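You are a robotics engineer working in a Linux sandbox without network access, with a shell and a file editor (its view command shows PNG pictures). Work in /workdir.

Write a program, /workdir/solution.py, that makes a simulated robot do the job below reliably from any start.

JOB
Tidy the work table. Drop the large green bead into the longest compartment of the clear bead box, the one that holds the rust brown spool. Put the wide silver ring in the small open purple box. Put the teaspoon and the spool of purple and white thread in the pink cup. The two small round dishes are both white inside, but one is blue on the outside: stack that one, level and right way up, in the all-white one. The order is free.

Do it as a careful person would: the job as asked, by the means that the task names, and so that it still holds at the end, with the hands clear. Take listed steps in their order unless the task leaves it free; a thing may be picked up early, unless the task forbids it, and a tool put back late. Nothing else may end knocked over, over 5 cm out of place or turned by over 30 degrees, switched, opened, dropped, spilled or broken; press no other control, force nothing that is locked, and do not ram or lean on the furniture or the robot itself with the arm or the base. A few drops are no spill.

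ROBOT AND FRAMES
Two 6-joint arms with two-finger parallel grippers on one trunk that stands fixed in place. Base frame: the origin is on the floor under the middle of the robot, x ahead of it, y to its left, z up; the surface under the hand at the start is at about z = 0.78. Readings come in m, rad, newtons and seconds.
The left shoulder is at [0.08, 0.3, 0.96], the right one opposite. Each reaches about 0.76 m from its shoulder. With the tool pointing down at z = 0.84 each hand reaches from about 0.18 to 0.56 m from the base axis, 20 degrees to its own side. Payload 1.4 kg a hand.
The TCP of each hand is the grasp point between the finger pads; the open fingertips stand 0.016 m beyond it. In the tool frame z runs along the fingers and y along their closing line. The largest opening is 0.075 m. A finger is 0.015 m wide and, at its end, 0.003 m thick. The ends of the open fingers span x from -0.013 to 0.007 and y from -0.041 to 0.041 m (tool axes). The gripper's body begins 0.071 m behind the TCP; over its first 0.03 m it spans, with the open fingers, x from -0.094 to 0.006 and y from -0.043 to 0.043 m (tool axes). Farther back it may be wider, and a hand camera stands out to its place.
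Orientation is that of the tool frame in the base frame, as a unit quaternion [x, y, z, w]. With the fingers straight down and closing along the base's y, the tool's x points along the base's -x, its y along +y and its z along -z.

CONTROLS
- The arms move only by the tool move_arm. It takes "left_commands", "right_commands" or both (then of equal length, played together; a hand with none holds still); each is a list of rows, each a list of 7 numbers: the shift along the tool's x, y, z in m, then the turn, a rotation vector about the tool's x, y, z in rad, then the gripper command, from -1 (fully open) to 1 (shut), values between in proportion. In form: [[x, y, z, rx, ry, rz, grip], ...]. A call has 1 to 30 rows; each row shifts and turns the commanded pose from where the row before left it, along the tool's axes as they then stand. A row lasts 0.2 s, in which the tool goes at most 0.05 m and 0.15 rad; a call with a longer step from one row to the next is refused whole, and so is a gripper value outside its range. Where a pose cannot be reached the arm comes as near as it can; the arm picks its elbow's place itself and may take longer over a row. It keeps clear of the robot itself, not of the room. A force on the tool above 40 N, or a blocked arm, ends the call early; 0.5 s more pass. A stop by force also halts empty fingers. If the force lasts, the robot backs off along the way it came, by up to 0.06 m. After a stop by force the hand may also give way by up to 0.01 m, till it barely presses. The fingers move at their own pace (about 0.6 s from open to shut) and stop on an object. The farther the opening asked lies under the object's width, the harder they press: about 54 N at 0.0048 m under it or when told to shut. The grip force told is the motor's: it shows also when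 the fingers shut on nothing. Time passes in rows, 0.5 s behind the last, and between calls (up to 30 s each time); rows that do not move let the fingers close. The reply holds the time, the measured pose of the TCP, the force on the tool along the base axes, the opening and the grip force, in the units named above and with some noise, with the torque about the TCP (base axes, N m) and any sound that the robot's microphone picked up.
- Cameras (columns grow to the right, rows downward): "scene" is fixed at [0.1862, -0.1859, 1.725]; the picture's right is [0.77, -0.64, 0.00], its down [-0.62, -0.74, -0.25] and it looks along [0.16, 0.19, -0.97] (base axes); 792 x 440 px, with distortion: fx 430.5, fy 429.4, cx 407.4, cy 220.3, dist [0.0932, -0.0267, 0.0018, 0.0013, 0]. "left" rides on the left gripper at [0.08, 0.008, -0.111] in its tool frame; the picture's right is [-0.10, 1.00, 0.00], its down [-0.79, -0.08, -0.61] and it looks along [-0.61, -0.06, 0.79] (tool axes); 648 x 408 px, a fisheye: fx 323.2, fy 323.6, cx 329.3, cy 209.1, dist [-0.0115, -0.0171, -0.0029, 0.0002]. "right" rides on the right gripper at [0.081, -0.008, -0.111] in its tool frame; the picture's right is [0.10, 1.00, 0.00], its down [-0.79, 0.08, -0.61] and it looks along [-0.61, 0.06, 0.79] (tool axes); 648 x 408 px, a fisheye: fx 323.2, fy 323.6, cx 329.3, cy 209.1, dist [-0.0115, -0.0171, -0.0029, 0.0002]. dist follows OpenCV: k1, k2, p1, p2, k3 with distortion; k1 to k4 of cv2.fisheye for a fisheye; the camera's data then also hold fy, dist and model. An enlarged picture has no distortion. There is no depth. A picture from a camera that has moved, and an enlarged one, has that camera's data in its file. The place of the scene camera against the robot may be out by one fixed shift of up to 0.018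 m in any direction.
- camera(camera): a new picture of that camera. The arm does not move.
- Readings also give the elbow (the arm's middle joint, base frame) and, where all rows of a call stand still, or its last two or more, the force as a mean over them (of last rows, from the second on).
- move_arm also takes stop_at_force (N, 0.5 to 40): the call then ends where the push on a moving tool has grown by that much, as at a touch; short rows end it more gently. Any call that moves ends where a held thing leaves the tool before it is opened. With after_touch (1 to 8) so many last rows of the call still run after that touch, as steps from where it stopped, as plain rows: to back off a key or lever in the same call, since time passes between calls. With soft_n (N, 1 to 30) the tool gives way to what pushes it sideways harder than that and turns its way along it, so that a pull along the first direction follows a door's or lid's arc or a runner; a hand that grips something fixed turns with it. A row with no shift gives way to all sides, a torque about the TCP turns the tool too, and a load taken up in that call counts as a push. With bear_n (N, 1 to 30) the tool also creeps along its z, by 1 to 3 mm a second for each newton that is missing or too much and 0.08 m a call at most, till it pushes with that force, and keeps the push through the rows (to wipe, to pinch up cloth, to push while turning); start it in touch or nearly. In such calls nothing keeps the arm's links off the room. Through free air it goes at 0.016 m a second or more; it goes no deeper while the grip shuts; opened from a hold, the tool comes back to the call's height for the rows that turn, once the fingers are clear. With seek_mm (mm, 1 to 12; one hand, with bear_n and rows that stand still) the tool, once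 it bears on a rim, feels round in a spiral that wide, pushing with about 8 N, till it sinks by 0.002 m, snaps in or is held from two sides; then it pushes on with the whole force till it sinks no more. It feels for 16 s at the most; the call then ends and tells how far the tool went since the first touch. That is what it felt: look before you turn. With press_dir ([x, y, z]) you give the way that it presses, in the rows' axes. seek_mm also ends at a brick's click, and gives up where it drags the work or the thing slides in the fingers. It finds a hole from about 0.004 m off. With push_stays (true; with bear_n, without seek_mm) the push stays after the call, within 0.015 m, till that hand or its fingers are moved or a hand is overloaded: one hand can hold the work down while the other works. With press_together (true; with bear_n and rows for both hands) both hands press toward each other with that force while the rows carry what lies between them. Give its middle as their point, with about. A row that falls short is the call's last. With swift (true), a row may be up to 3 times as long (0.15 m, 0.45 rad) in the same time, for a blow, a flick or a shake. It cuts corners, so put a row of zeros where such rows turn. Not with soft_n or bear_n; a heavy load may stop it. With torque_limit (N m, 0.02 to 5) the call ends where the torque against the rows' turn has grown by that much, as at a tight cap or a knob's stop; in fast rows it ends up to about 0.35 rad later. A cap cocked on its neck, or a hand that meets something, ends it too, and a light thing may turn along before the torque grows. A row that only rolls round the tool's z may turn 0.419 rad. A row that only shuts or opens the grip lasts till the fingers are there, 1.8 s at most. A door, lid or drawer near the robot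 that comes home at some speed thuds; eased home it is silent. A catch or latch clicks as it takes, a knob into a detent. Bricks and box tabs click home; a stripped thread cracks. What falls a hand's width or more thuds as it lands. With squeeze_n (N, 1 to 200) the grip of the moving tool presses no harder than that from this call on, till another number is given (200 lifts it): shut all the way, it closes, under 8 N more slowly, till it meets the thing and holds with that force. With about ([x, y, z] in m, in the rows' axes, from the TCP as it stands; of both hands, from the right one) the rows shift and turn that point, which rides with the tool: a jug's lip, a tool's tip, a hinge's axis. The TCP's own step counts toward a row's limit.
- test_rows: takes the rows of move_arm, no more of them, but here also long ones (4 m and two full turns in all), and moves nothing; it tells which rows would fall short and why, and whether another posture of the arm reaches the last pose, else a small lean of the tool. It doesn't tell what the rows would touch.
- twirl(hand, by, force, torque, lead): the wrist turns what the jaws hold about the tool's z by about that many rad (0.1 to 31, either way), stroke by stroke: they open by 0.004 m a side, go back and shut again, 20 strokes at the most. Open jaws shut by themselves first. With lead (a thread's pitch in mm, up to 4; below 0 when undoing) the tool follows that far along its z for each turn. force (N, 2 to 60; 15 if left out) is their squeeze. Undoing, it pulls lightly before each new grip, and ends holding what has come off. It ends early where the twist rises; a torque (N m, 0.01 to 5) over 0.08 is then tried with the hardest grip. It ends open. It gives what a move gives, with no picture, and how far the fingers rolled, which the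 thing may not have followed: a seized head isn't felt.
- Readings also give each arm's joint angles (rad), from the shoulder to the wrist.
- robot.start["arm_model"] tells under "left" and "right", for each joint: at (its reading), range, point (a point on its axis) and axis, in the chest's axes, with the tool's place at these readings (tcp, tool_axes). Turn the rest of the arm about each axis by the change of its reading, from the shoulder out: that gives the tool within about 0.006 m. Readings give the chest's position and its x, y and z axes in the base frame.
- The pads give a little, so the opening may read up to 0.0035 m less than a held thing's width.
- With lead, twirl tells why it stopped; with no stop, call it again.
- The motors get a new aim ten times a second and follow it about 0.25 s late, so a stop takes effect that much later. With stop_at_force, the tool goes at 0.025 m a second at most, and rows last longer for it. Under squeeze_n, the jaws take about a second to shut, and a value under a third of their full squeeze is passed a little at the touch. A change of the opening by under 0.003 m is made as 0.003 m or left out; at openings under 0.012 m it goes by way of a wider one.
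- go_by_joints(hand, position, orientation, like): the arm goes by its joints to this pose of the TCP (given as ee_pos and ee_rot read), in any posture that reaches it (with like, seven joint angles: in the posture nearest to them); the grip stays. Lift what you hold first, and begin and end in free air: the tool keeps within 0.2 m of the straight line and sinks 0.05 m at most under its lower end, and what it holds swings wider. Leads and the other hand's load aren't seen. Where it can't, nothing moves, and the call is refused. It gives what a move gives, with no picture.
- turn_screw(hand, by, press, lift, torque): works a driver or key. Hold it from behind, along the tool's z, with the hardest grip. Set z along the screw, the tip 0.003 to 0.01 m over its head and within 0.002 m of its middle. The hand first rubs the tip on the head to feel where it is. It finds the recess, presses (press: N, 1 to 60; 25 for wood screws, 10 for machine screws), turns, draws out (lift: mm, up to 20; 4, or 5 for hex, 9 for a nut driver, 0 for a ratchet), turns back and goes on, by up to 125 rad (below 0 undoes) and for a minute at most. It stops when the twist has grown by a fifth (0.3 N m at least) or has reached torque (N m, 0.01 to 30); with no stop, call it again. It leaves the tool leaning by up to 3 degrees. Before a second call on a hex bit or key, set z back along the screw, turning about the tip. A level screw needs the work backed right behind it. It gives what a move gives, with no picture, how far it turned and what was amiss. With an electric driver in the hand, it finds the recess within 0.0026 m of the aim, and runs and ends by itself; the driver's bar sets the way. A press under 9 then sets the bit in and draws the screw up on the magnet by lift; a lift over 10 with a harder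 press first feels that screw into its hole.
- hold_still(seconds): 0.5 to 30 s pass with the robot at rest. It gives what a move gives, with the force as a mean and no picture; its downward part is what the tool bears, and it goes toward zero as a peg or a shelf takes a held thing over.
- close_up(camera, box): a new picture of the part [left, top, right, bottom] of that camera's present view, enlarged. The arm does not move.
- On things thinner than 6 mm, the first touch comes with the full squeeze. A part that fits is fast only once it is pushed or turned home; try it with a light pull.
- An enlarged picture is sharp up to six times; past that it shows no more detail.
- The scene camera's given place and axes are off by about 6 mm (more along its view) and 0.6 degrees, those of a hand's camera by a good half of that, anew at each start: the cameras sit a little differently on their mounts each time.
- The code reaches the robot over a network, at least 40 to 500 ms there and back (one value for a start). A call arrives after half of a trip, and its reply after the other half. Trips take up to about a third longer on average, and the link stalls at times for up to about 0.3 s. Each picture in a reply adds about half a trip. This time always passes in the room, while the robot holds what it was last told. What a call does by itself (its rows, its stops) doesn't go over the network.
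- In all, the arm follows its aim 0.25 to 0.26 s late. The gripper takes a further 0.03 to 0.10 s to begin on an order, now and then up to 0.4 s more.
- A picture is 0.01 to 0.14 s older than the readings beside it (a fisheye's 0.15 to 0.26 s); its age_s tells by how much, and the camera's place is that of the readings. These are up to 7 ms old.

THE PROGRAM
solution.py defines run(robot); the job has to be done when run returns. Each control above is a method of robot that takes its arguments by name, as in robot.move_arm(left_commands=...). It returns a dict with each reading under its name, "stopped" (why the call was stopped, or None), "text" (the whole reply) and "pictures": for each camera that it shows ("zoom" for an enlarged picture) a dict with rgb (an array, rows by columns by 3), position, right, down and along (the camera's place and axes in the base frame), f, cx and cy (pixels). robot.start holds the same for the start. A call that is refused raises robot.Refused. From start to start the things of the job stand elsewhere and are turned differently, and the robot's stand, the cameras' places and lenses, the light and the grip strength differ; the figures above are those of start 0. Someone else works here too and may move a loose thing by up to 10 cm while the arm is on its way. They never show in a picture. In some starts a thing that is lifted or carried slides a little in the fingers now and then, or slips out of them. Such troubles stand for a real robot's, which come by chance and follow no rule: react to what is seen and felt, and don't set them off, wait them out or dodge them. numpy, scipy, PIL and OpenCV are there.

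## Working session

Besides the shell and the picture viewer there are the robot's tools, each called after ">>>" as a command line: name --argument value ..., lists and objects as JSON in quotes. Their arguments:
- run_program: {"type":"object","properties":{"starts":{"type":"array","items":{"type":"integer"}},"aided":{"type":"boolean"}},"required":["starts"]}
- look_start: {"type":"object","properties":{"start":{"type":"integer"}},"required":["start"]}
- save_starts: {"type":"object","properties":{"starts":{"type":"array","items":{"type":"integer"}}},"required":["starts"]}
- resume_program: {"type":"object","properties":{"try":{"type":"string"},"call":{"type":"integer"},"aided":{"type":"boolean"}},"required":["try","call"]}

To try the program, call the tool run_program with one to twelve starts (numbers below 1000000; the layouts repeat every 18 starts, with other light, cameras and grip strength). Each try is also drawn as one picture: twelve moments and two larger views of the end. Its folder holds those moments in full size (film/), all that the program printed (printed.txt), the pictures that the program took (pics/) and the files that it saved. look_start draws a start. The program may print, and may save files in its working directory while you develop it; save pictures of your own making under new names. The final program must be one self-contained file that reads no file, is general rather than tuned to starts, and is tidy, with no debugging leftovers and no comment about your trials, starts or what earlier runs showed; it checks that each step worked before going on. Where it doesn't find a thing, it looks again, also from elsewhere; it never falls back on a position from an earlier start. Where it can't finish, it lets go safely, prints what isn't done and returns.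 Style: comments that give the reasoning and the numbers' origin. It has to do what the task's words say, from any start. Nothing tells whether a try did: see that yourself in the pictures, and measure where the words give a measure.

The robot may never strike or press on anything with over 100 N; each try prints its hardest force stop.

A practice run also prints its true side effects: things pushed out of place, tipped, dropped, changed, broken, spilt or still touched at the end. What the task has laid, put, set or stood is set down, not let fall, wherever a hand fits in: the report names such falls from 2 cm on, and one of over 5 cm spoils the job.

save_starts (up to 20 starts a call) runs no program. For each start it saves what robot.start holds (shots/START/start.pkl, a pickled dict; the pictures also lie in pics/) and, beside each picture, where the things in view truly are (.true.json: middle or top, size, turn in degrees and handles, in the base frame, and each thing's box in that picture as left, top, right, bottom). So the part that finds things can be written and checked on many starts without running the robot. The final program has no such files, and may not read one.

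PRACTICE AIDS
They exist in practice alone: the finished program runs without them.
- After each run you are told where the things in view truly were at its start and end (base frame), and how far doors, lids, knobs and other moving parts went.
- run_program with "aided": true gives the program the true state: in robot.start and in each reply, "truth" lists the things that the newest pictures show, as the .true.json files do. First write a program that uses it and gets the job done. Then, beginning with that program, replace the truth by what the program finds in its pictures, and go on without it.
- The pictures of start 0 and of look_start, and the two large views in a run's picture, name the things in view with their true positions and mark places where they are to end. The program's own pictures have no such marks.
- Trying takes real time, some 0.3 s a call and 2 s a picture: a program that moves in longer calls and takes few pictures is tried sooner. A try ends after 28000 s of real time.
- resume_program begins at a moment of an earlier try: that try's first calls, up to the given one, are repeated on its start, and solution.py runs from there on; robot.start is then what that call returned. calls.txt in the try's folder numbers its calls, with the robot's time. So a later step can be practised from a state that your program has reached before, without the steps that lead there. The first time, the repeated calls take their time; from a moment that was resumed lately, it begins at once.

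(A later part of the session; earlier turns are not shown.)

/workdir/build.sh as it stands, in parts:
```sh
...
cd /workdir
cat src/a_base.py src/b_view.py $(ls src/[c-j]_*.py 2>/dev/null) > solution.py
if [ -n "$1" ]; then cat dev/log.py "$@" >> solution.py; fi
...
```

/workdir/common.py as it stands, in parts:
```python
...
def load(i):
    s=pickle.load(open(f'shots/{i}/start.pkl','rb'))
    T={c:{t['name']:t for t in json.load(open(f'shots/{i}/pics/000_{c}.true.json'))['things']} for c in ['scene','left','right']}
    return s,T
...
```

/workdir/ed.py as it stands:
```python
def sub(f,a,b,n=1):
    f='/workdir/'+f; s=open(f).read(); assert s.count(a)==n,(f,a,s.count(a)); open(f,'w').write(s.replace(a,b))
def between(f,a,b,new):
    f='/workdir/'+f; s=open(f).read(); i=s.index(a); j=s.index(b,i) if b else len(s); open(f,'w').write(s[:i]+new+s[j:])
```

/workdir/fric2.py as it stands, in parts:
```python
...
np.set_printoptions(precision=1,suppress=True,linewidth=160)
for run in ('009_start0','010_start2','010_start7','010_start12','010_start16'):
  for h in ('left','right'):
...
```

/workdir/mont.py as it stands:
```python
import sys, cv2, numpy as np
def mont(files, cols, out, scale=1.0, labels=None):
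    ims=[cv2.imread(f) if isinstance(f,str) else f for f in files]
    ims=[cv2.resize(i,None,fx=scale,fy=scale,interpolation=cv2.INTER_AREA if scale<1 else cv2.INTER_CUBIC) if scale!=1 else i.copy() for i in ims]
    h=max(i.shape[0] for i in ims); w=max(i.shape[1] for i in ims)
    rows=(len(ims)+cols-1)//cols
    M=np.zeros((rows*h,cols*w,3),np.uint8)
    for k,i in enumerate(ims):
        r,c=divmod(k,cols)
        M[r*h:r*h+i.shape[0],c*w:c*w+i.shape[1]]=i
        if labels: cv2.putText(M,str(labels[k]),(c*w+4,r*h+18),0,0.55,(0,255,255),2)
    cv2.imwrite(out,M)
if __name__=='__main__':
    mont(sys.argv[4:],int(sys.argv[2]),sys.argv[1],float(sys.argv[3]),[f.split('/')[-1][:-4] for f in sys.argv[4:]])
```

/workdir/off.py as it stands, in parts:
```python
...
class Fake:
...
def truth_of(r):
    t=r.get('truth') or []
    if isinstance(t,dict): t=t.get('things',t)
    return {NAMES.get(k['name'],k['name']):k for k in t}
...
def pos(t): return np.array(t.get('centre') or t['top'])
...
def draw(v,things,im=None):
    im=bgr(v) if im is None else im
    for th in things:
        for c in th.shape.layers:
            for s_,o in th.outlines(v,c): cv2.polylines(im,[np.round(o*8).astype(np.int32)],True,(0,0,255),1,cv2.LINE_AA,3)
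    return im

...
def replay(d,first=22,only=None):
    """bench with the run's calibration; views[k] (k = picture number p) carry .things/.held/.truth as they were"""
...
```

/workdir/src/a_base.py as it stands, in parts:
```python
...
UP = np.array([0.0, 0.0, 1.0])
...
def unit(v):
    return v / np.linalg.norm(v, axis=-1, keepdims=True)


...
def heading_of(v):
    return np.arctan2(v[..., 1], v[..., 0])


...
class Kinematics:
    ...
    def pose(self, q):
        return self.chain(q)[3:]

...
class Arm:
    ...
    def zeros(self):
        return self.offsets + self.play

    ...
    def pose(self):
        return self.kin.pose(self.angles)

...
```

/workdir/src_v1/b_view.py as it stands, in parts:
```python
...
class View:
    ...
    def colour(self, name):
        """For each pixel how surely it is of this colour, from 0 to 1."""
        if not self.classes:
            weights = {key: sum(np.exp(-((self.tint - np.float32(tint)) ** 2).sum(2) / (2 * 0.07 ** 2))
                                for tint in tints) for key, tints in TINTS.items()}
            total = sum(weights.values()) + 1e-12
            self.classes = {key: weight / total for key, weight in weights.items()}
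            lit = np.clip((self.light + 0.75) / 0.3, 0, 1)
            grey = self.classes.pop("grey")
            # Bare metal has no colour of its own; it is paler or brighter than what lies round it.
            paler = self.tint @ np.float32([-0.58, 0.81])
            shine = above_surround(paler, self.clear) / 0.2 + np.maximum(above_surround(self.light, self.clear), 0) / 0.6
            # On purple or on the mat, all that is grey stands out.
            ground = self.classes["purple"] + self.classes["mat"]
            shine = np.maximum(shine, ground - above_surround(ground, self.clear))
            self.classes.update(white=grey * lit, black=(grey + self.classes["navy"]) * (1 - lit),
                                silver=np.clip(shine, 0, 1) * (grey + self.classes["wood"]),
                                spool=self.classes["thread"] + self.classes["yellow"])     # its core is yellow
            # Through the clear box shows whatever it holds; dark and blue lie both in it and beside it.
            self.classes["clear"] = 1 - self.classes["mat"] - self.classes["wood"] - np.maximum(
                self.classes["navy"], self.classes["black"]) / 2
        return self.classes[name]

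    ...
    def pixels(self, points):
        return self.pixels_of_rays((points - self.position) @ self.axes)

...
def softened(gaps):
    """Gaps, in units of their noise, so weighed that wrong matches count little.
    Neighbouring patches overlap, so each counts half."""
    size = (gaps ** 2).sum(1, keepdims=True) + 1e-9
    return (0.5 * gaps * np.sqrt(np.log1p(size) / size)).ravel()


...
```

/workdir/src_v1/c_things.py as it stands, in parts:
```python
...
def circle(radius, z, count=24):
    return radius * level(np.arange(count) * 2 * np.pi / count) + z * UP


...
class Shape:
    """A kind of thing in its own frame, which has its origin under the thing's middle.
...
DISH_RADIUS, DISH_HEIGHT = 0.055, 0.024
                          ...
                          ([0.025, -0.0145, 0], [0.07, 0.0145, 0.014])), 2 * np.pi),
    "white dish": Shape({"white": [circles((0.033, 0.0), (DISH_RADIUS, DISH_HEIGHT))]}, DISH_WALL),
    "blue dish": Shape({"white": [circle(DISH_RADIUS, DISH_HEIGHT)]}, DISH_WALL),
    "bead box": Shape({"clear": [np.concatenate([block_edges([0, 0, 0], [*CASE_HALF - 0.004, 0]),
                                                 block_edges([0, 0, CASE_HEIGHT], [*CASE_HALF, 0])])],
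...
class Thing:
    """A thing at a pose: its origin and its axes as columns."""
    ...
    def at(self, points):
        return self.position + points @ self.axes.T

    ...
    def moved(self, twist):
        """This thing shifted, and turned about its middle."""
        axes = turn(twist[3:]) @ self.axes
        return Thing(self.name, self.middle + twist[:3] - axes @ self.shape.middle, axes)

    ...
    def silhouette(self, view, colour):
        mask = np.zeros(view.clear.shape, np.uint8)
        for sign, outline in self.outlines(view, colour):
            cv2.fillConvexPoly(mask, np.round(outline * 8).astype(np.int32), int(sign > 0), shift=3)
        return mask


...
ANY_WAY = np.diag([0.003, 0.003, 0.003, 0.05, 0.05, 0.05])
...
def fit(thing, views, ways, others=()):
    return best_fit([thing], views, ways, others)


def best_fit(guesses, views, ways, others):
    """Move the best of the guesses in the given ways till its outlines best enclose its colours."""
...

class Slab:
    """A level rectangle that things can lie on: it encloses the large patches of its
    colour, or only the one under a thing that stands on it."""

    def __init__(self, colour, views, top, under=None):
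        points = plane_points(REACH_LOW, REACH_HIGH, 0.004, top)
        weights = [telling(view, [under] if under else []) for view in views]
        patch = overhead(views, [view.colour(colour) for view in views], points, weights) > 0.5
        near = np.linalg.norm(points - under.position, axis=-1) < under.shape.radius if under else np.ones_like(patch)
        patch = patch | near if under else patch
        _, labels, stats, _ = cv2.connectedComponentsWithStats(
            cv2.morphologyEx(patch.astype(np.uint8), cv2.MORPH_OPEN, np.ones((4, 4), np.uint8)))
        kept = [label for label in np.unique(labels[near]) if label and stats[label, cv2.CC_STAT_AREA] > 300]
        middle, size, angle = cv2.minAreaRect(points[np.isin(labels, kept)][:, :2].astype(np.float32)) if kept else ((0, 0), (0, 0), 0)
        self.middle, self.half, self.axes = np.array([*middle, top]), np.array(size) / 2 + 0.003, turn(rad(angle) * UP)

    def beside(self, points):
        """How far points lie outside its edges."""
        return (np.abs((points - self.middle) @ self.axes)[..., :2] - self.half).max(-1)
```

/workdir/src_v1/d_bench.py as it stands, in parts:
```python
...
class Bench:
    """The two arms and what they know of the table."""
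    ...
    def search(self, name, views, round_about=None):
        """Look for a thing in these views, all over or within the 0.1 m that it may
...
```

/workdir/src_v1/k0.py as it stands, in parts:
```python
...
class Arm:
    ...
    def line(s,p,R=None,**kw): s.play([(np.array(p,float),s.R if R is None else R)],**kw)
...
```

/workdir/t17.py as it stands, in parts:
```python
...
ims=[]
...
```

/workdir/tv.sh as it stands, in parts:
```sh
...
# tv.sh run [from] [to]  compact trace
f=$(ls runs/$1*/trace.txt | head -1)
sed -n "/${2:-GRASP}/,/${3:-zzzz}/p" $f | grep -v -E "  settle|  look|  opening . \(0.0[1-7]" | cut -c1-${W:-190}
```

```bash
cd /workdir && cat > /tmp/e2.py <<'E'
exec(open('/workdir/ed.py').read())
sub('src/b_view.py','''            # Through the clear box''','''            # Either side of an edge: this finds white against glare and grey walls, too.
            around = cv2.GaussianBlur(np.dstack([self.light, np.ones_like(self.light)]) * self.clear[..., None], (0, 0), 5)
            self.classes["brighter"] = np.clip(0.5 + (self.light - around[..., 0] / (around[..., 1] + 1e-6)) / 0.1, 0, 1)
            # Through the clear box''')
sub('src/c_things.py','''    "bead box": Shape(''','''    "dish's rim": Shape({"brighter": [circle(DISH_RADIUS, DISH_HEIGHT, 48)]}, None),
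    "bead box": Shape(''')
E
python3 /tmp/e2.py
cat > t_dish.py <<'E'
exec(open('off.py').read())
np.set_printoptions(precision=1,suppress=True)
rng=np.random.default_rng(0); ims=[]
for run,ks in (('010_start2',[78,80]),('010_start7',[73,75]),('010_start12',[37,39]),('010_start16',[41,43])):
    B,V=replay('runs/'+run,22,ks)
    for k in ks:
        v=V[k]; th=v.held['blue dish']; T=v.truth['blue']; line=[]
        for trial in range(4):
            g=Thing("dish's rim",th.position,th.axes)
            if trial: g=g.moved(np.append(unit(rng.normal(size=3))*0.008,unit(rng.normal(size=3))*0.12))
            t0=time.time()
            gs=[g]+[g.moved(x) for x in np.random.default_rng(1).normal(size=(300,6))*[.006,.006,.006,.08,.08,0]]
            f=best_fit(gs,[v],ANY_WAY[:5],[]); f=fit(f,[v],ANY_WAY[:5])
            line.append('%s %.0f c%.2f'%(1000*(f.at(.012*UP)-pos(T)),np.degrees(np.arccos(f.axes[2,2])),f.contrast))
            if trial==0: ims.append(draw(v,[f])); 
        print(run,k,'was',1000*(th.at(.012*UP)-pos(T)),T['tilt'],*line,'%.1fs'%(time.time()-t0))
        if k==ks[0]: ims.append(cv2.cvtColor((v.colour('brighter')*v.clear*255).astype(np.uint8),cv2.COLOR_GRAY2BGR))
mont(ims,3,'v/s.png',0.7)
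E
python3 t_dish.py
```

```text
010_start2 78 was [-0.1  0.1  2.8] 3 [-0.1  0.8  3.8] 3 c0.31 [ 3.2 -1.4  2. ] 3 c0.34 [1.2 4.5 0.3] 6 c0.22 [ 4.  -1.8  1.6] 3 c0.34 0.1s
010_start2 80 was [-10.9  11.7   6.2] 7 [-10.9   5.2   2.8] 9 c0.39 [-7.  24.3 10.3] 2 c0.23 [-5.3  3.2  4.2] 5 c0.29 [-11.9  11.9   8. ] 3 c0.26 0.1s
010_start7 73 was [-4.6  2.2  2.5] 2 [-3.7  0.8 -2.2] 9 c0.18 [1.3 6.9 5.8] 5 c0.32 [-5.9  8.3 -1. ] 9 c0.14 [ 6.3 -3.4 -0.8] 2 c0.32 0.1s
010_start7 75 was [-5.8  2.9  1.6] 2 [ 5.7 -3.3 -1.8] 3 c0.38 [-7.2 -0.5 -0.4] 4 c0.40 [-2.2 -1.1  1.5] 2 c0.36 [-13.    1.9   6.2] 3 c0.35 0.1s
010_start12 37 was [-0.4 -4.3  2.1] 3 [ 3.2 -0.2  0.6] 3 c0.38 [-1.5 -4.4  3.7] 3 c0.38 [ 0.3 -3.2  2.7] 3 c0.39 [-9.8 -3.4  1. ] 8 c0.19 0.1s
010_start12 39 was [-0.2  3.9  4.4] 3 [ 3.4 -0.  -1.3] 3 c0.38 [ 3.2 -0.6 -1. ] 3 c0.38 [-4.6 -8.4  4.5] 4 c0.42 [ 3.5 -0.3 -1.3] 3 c0.38 0.1s
010_start16 41 was [ 3.3 -2.4  6.6] 3 [-5.  -8.1  0.4] 7 c0.26 [ -5.3 -14.7  -0.6] 11 c0.25 [-7.6 -2.4  7.7] 5 c0.26 [1.1 2.4 0.9] 3 c0.42 0.1s
010_start16 43 was [-0.7 -0.4  2.6] 1 [-0.1 -1.   1.9] 0 c0.39 [0.5 2.9 0.1] 0 c0.40 [ 0.6  4.3 -0.6] 1 c0.40 [-0.4 -4.8  3.7] 1 c0.40 0.1s
```

View /workdir/v/s.png

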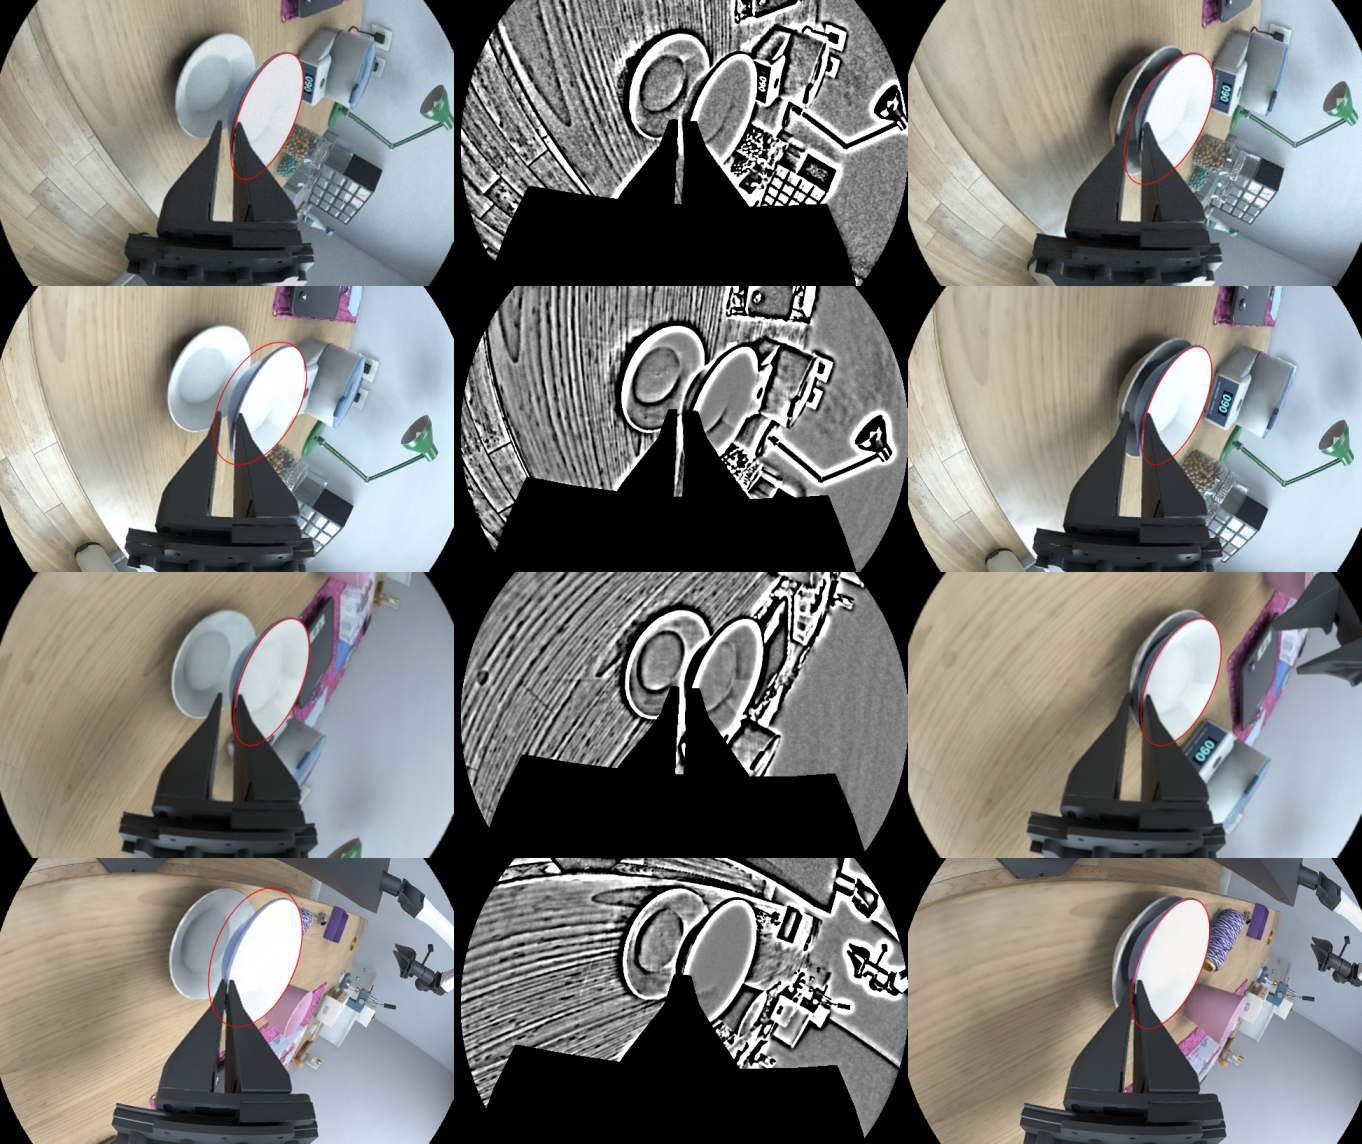

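```bash
cd /workdir && cat > /tmp/e3.py <<'E'
exec(open('/workdir/ed.py').read())
between('src/b_view.py','            # Either side of an edge','            # Through the clear box','')
sub('src/c_things.py','''    "dish's rim": Shape({"brighter": [circle(DISH_RADIUS, DISH_HEIGHT, 48)]}, None),\n''','')
between('src/c_things.py','\n\n\nclass Slab','class Slab','''
def rim_pixels(view, middle):
    """Going outward from a dish's bright middle, the first steep fall in brightness on each line."""
    spokes = view.pixels(middle) + np.arange(10, 200)[:, None, None] * circle(1, 0, 120)[:, :2]
    light, clear = (cv2.remap(image, spokes.astype(np.float32), None, cv2.INTER_LINEAR)
                    for image in (view.light, view.clear.astype(np.float32)))
    fall = light[:-4] - light[4:]
    edge = (fall[:-1] > 0.1) & (fall[:-1] > fall[1:]) & np.minimum.accumulate(clear > 0.99)[5:]
    return spokes[edge.argmax(0) + 2, np.arange(120)][edge.any(0)]


def fit_rim(dish, views):
    """Fit a dish's place and slant to the edge of its white inside, which stands out against glare and
    grey walls too. Its contrast is then the share of the rim in which such an edge was found."""
    def gaps(x):    # in pixels, from each edge point to the rim
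        rim = dish.moved(x @ ANY_WAY[:5]).at(circle(DISH_RADIUS, DISH_HEIGHT, 90))
        return np.concatenate([
            np.interp(heading_of(found - middle), heading_of(outline), np.hypot(*outline.T), period=2 * np.pi)
            - np.hypot(*(found - middle).T) for view, middle, found in zip(views, middles, edges)
            for outline in [view.pixels(rim) - middle]])

    middles = [view.pixels(dish.at(DISH_HEIGHT * UP)) for view in views]
    edges, x = [rim_pixels(view, dish.at(DISH_HEIGHT * UP)) for view in views], np.zeros(5)
    for noise in (8.0, 3.0, 1.0):
        x = least_squares(lambda x: np.append(softened(gaps(x)[:, None] / noise), 0.3 * x), x, max_nfev=20).x
    new = dish.moved(x @ ANY_WAY[:5])
    new.contrast = (np.abs(gaps(x)) < 1.5).sum() / (120 * len(views))
    return new


''')
E
python3 /tmp/e3.py; grep -n "class Slab" src/c_things.py
cat > t_dish.py <<'E'
exec(open('off.py').read())
np.set_printoptions(precision=1,suppress=True)
rng=np.random.default_rng(0); ims=[]
for run,ks in (('010_start2',[78,80]),('010_start7',[73,75]),('010_start12',[37,39,(41,42)]),('010_start16',[41,43,(45,46)])):
    B,V=replay('runs/'+run,22,[x for k in ks for x in np.atleast_1d(k)])
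    for k in ks:
        vs=[V[x] for x in np.atleast_1d(k)]; v=vs[0]; th=v.held.get('blue dish') or Thing('blue dish',v.things['white dish'].position+.011*UP,np.eye(3)); T=v.truth['blue']; line=[]
        for trial in range(4):
            g=th
            if trial: g=g.moved(np.append(unit(rng.normal(size=3))*0.008,unit(rng.normal(size=3))*0.12))
            t0=time.time()
            f=fit_rim(g,vs)
            line.append('%s %.0f c%.2f'%(1000*(f.at(.012*UP)-pos(T)),np.degrees(np.arccos(f.axes[2,2])),f.contrast))
            if trial==0:
              for v in vs:
                im=draw(v,[f]); ims.append(im)
                for p in rim_pixels(v,g.middle): cv2.circle(im,tuple(map(int,p)),1,(0,255,0),-1)
        print(run,k,'was',1000*(th.at(.012*UP)-pos(T)),T['tilt'],*line,'%.1fs'%(time.time()-t0))
mont([i[:300,150:550] for i in ims],4,'v/s.png',0.9)
E
python3 t_dish.py
```

```text
299:class Slab:
010_start2 78 was [-0.1  0.1  2.8] 3 [ 6.3 -3.2  0.2] 3 c0.78 [ 6.5 -3.3  0.1] 3 c0.79 [ 6.7 -3.4  0. ] 3 c0.80 [ 6.2 -3.2  0.2] 3 c0.72 0.0s
010_start2 80 was [-10.9  11.7   6.2] 7 [ 4.9 -2.8 -0.2] 7 c0.74 [ 4.  -2.2  0.1] 6 c0.80 [ 6.3 -3.4 -0.6] 7 c0.78 [ 4.5 -2.3  0. ] 7 c0.72 0.0s
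010_start7 73 was [-4.6  2.2  2.5] 2 [-0.9 -1.6  1.5] 2 c0.58 [-1.3 -1.3  1.6] 2 c0.58 [ 8.4 -3.5 -1.4] 2 c0.44 [ 8.7 -3.4 -1.5] 2 c0.45 0.0s
010_start7 75 was [-5.8  2.9  1.6] 2 [ 2.3 -2.5 -0.6] 2 c0.78 [ 1.  -2.  -0.1] 2 c0.76 [ 1.6 -2.3 -0.4] 2 c0.76 [ 1.9 -2.2 -0.4] 2 c0.82 0.0s
010_start12 37 was [-0.4 -4.3  2.1] 3 [ 1.6 -1.9  1.4] 3 c0.69 [ 3.7 -0.1  0.2] 3 c0.69 [ 2.6 -1.   0.8] 3 c0.75 [ 1.8 -1.4  1.2] 3 c0.73 0.0s
010_start12 39 was [-0.2  3.9  4.4] 3 [ 0.9 -3.1  0.6] 4 c0.79 [ 1.4 -2.7  0.2] 4 c0.80 [ 0.6 -3.5  0.8] 4 c0.77 [ 0.2 -4.   1.1] 4 c0.77 0.0s
010_start12 (41, 42) was [-2.1  2.5  0. ] 0 [ 1.2 -1.  -2.5] 4 c0.75 [ 1.5 -1.  -1.8] 2 c0.74 [ 1.4 -1.  -1.6] 2 c0.71 [ 1.1 -1.  -2.8] 4 c0.74 0.0s
010_start16 41 was [ 3.3 -2.4  6.6] 3 [ 1.5  5.8 -0.6] 3 c0.80 [ 1.5  6.4 -0.8] 3 c0.82 [ 1.5  5.9 -0.7] 3 c0.79 [ 1.5  6.2 -0.8] 3 c0.82 0.0s
010_start16 43 was [-0.7 -0.4  2.6] 1 [ 0.8  5.1 -0.3] 1 c0.72 [ 0.9  5.7 -0.5] 1 c0.76 [ 0.9  5.8 -0.6] 1 c0.75 [ 0.9  6.2 -0.7] 1 c0.73 0.0s
010_start16 (45, 46) was [ 1.4 -3.6  0. ] 0 [-0.1  2.6 -1.9] 1 c0.65 [-0.1  2.5 -1.7] 0 c0.63 [-0.2  2.7 -2. ] 0 c0.61 [-0.2  2.5 -2. ] 0 c0.63 0.0s
```

View /workdir/v/s.png

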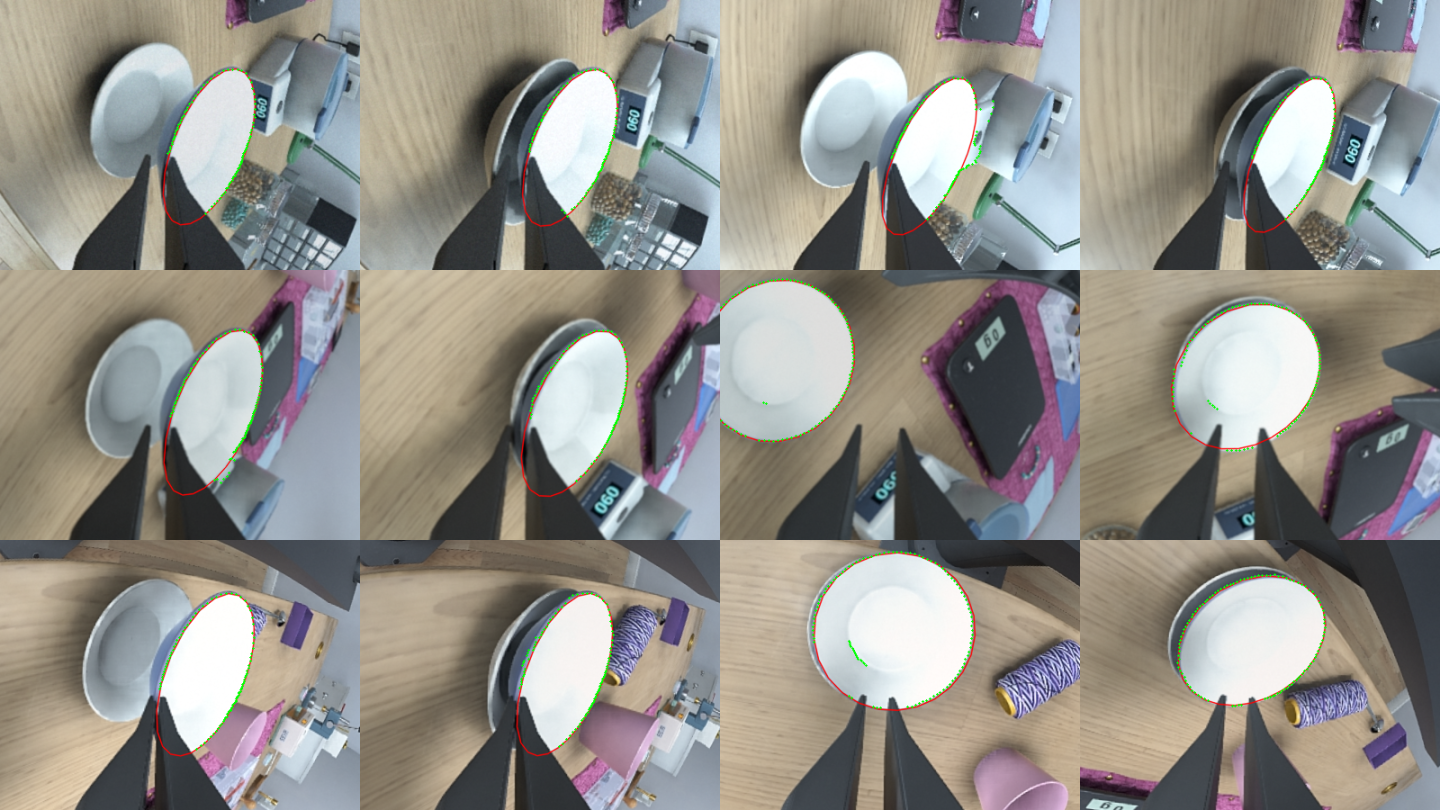

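```bash
cd /workdir && sed -i 's/rim = dish.moved(x @ ANY_WAY\[:5\]).at(circle(DISH_RADIUS, DISH_HEIGHT, 90))/rim = dish.moved(x @ ANY_WAY[:5]).at(circle(DISH_RADIUS - 0.001, DISH_HEIGHT, 90))/; s/noise), 0.3 \* x)/noise), 0.6 * x)/' src/c_things.py && python3 t_dish.py | cut -c1-150
cat > t_box.py <<'E'
exec(open('off.py').read())
np.set_printoptions(precision=1,suppress=True)
import re
for run in ('009_start0','010_start2','010_start7','010_start12','010_start16'):
    ks=sorted({int(m[1]) for l in open('runs/'+run+'/trace.txt') if (m:=re.search(r' p(\d+) .*follow_up \w+ bead box',l))})[:3]
    try: B,V=replay('runs/'+run,22,ks)
    except Exception as e: print(run,e); continue
    for k in ks:
        v=V[k]; old=v.things['bead box']; out=[]
        for d in ([0,0],[.03,0],[-.03,0],[0,.03],[0,-.03],[.07,.0],[0,-.08]):
            g=old.moved(np.array([*d,0,0,0,0])); f=fit(g,[v],g.level_ways)
            m=g.silhouette(v,'clear')*v.clear; ins=(v.colour('clear')*m).sum()/(m.sum()+1)
            out.append('%2.0f c%.2f i%.2f'%(1000*np.linalg.norm(f.position-g.position),f.contrast,ins))
        print(run[4:],k,'el%.0f s%.2f'%(np.degrees(np.arcsin(unit(v.position-old.middle)[2])),f.seen),' | '.join(out))
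E
python3 t_box.py
```

```text
010_start2 78 was [-0.1  0.1  2.8] 3 [ 3.5 -0.5  1.9] 3 c0.78 [ 3.3 -0.4  2. ] 3 c0.79 [ 4.7 -1.2  1.3] 3 c0.80 [ 2.6 -0.1  2.3] 3 c0.72 0.0s
010_start2 80 was [-10.9  11.7   6.2] 7 [-3.9  3.1  3.3] 6 c0.70 [-4.9  3.8  3.7] 5 c0.70 [-0.3  1.3  2.1] 6 c0.74 [-9.9  6.6  5.6] 5 c0.57 0.0s
010_start7 73 was [-4.6  2.2  2.5] 2 [-3.7  0.2  2.8] 2 c0.58 [-6.1  1.   3.8] 2 c0.58 [ 3.1 -0.8  0.9] 2 c0.42 [ 3.6 -0.8  0.9] 2 c0.45 0.0s
010_start7 75 was [-5.8  2.9  1.6] 2 [-1.6 -0.3  1.1] 2 c0.78 [-6.3  1.2  3.1] 2 c0.75 [-2.8 -0.   1.5] 2 c0.76 [-1.2 -0.4  1. ] 2 c0.82 0.0s
010_start12 37 was [-0.4 -4.3  2.1] 3 [-0.8 -2.7  2.4] 3 c0.69 [-0.3 -2.2  2.1] 3 c0.68 [ 1.6 -0.7  1.1] 3 c0.77 [-2.1 -3.4  3.1] 3 c0.73 0.0s
010_start12 39 was [-0.2  3.9  4.4] 3 [-0.6 -3.4  1.4] 3 c0.78 [ 0.6 -2.2  0.6] 3 c0.78 [-0.1 -3.   1.1] 3 c0.72 [-2.3 -5.1  2.6] 4 c0.77 0.0s
010_start12 (41, 42) was [-2.1  2.5  0. ] 0 [ 0.5 -1.5 -0. ] 2 c0.88 [ 0.5 -1.5 -0.2] 2 c0.88 [ 0.4 -1.6  0.1] 2 c0.86 [ 0.4 -1.6 -0. ] 2 c0.88 0.0s
010_start16 41 was [ 3.3 -2.4  6.6] 3 [0.2 2.2 1.1] 3 c0.80 [0.2 2.9 0.9] 3 c0.82 [0.4 3.1 0.7] 3 c0.79 [0.2 2.8 0.9] 3 c0.82 0.0s
010_start16 43 was [-0.7 -0.4  2.6] 1 [-0.5  2.   1.3] 1 c0.72 [-0.3  2.9  0.9] 1 c0.76 [-0.4  3.   0.8] 1 c0.75 [-0.3  3.1  0.8] 1 c0.73 0.0s
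010_start16 (45, 46) was [ 1.4 -3.6  0. ] 0 [-0.5  1.5 -0.6] 1 c0.80 [-0.5  1.4 -0.4] 1 c0.80 [-0.5  1.4 -0.6] 1 c0.80 [-0.5  1.5 -0.7] 1 c0.81 0.0s
start0 25 el31 s0.88 13 c0.58 i0.97 | 17 c0.53 i0.96 | 18 c0.36 i0.96 | 42 c0.59 i0.97 | 26 c0.58 i0.91 | 60 c0.58 i0.92 | 74 c0.58 i0.86
start0 27 el42 s0.87 12 c0.80 i0.96 | 38 c0.58 i0.92 | 11 c0.42 i0.81 |  9 c0.64 i0.96 | 24 c0.47 i0.94 | 67 c0.45 i0.84 | 70 c0.39 i0.90
start2 25 el32 s0.80  3 c0.67 i0.97 | 32 c0.67 i0.94 | 29 c0.60 i0.78 | 32 c0.66 i0.97 |  4 c0.52 i0.97 | 72 c0.54 i0.89 |  2 c0.21 i0.97
start2 28 el28 s0.78  1 c0.62 i0.97 | 35 c0.56 i0.93 | 30 c0.62 i0.77 | 19 c0.64 i0.95 |  6 c0.43 i0.97 | 71 c0.62 i0.86 | 11 c0.22 i0.96
start2 29 el29 s0.91  1 c0.71 i0.97 | 32 c0.71 i0.95 | 29 c0.71 i0.78 |  4 c0.43 i0.95 | 28 c0.72 i0.97 | 72 c0.71 i0.89 | 77 c0.71 i0.94
start7 27 el23 s0.93  6 c0.34 i0.95 | 24 c0.35 i0.97 | 36 c0.34 i0.85 | 29 c0.31 i0.94 | 24 c0.35 i0.91 | 64 c0.34 i0.95 | 80 c0.34 i0.87
start7 37 el23 s0.94  6 c0.35 i0.96 | 25 c0.34 i0.98 | 36 c0.36 i0.85 | 31 c0.35 i0.95 | 28 c0.36 i0.91 | 62 c0.36 i0.96 | 80 c0.35 i0.87
start7 47 el23 s0.92  6 c0.39 i0.96 | 25 c0.39 i0.98 | 35 c0.39 i0.87 | 28 c0.40 i0.96 | 30 c0.37 i0.92 | 65 c0.38 i0.96 | 78 c0.39 i0.88
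start12 25 el41 s0.95  1 c0.61 i0.97 | 31 c0.62 i0.95 | 18 c0.44 i0.93 | 29 c0.62 i0.95 | 31 c0.62 i0.91 | 71 c0.62 i0.92 | 81 c0.62 i0.85
start12 28 el52 s0.86  3 c0.71 i0.93 | 32 c0.73 i0.91 | 28 c0.71 i0.78 | 23 c0.58 i0.90 | 29 c0.69 i0.91 | 71 c0.69 i0.85 | 83 c0.70 i0.88
start16 25 el32 s0.98  2 c0.61 i0.97 | 25 c0.62 i0.96 | 29 c0.59 i0.94 | 31 c0.61 i0.95 | 30 c0.61 i0.78 | 65 c0.62 i0.91 | 80 c0.62 i0.61
start16 28 el52 s0.95  3 c0.71 i0.92 | 29 c0.71 i0.88 | 31 c0.70 i0.79 | 30 c0.70 i0.86 | 31 c0.70 i0.89 | 69 c0.71 i0.82 | 80 c0.70 i0.87
```

```bash
cd /workdir && cat > slides.py <<'E'
exec(open('off.py').read())
np.set_printoptions(precision=0,suppress=True)
def slides(d,thr=3):
    log=pickle.load(open(d+'/log.pkl','rb')); S=pickle.load(open(d+'/bench.pkl','rb')); B=Bench(Fake(log[0][3])); rd=B.arms[0].readings
    for a,x in zip(B.arms,S['cal']): a.offsets,a.mount,a.kin.shift=x
    cur={}
    for name,n,kw,r in log[1:]:
        if name not in('move_arm','camera'): continue
        if name=='move_arm': rd.update(r)
        T=truth_of(r)
        for a in B.arms:
            if rd[a.name+'_grip_force']>12 and rd[a.name+'_opening']>0.0005:
                tcp,ax=a.pose
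                if a.name not in cur:
                    c=[k for k in('bead','ring','spool','spoon','blue') if k in T and np.linalg.norm(pos(T[k])-tcp)<.065]
                    if not c: continue
                    k=min(c,key=lambda k:np.linalg.norm(pos(T[k])-tcp)); p=(pos(T[k])-tcp)@ax*1000; cur[a.name]=[k,p,r['t'],tcp,[f'{k} n{n} {p}']]
                else:
                    k,p0,t0,tcp0,out=cur[a.name]
                    if k in T:
                        p=(pos(T[k])-tcp)@ax*1000
                        if np.linalg.norm(p-p0)>thr: out.append('+%.0fs n%d %s'%(r.get('t',0)-t0,n,p-p0)); cur[a.name][1]=p
            elif a.name in cur:
                k,p0,t0,tcp0,out=cur.pop(a.name); print(d[5:],' | '.join(out),'END %.0fs'%(r.get('t',0)-t0), ('LEFT at %s lift %.0f'%((a.pose[0]-tcp0)*1000,0)) if r.get('stopped') else '')
for p in sys.argv[1:]:
    for d in sorted(glob.glob('runs/'+p+'*')): slides(d,4)
E
python3 slides.py 010
```

```text
010_start12 bead n63 [-1. -0. 12.] | +9s n65 [2. 3. 4.] | +27s n81 [-2.  4.  1.] END 33s 
010_start12 ring n106 [ 2.  2. 14.] END 20s 
010_start12 blue n137 [-2. 28. 51.] | +7s n139 [2. 4. 5.] END 30s 
010_start12 spoon n296 [11.  4. 13.] | +7s n298 [10. -5. -3.] | +16s n302 [-13.  -2.   8.] | +42s n321 [-1.  6. -1.] END 46s 
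010_start16 bead n65 [ 2.  3. 11.] | +10s n68 [-1. -4. -1.] | +24s n79 [-2. -3. -2.] END 28s 
010_start16 ring n100 [ 3.  1. 14.] | +5s n102 [-1. -0.  4.] END 18s 
010_start16 blue n132 [ 1. 27. 56.] END 4s LEFT at [ 24.  -2. 108.] lift 0
010_start16 blue n153 [ 1. 27. 55.] | +8s n155 [-4. -2.  3.] END 34s 
010_start16 spool n211 [16. -2. 18.] | +8s n213 [7. 1. 1.] | +20s n220 [ 4. -1.  1.] | +27s n225 [-2. -3. -1.] END 33s 
010_start16 spoon n252 [-9. -2. 22.] | +8s n254 [-10.   1.   5.] END 49s 
010_start2 bead n62 [ 1.  0. 10.] | +8s n64 [-4.  5. -3.] END 22s 
010_start2 ring n188 [ 5. -0. 14.] | +5s n190 [-4. -2.  4.] END 24s 
010_start2 blue n223 [-4. 23. 53.] | +18s n233 [ 1.  3. -2.] END 29s 
010_start2 spool n290 [-25.   3.  23.] | +7s n292 [-5. -2.  0.] | +19s n300 [-4. -0.  2.] END 30s 
010_start2 spoon n332 [-28.  -3.  19.] | +2s n333 [ 1. -1.  8.] | +9s n334 [-5.  8. -1.] | +26s n347 [  0.  -1. -18.] | +28s n348 [  5.  -0. -16.] END 37s 
010_start7 bead n74 [-1.  2. 12.] | +6s n76 [ 5. -2.  0.] | +16s n81 [-5. -5.  2.] | +44s n93 [ 1.  7. -2.] END 50s 
010_start7 bead n122 [-3.  1. 14.] | +6s n124 [ 4. -2.  1.] | +16s n129 [-3. -5.  5.] | +45s n141 [-0.  6. -3.] END 51s 
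010_start7 bead n167 [-6.  1. 22.] | +7s n170 [ 4. -1.  0.] | +16s n174 [-6. -5.  2.] | +44s n186 [ 1.  7. -2.] END 49s 
010_start7 ring n232 [ 0.  1. 15.] | +23s n247 [-0. -4.  0.] END 27s 
010_start7 blue n324 [-7. 28. 54.] END 28s 
010_start7 spool n397 [-19.   3.  19.] END 5s LEFT at [-16.  28.  93.] lift 0
010_start7 spoon n500 [16.  2. 13.] | +11s n504 [ 2. -2.  3.] END 39s 
```

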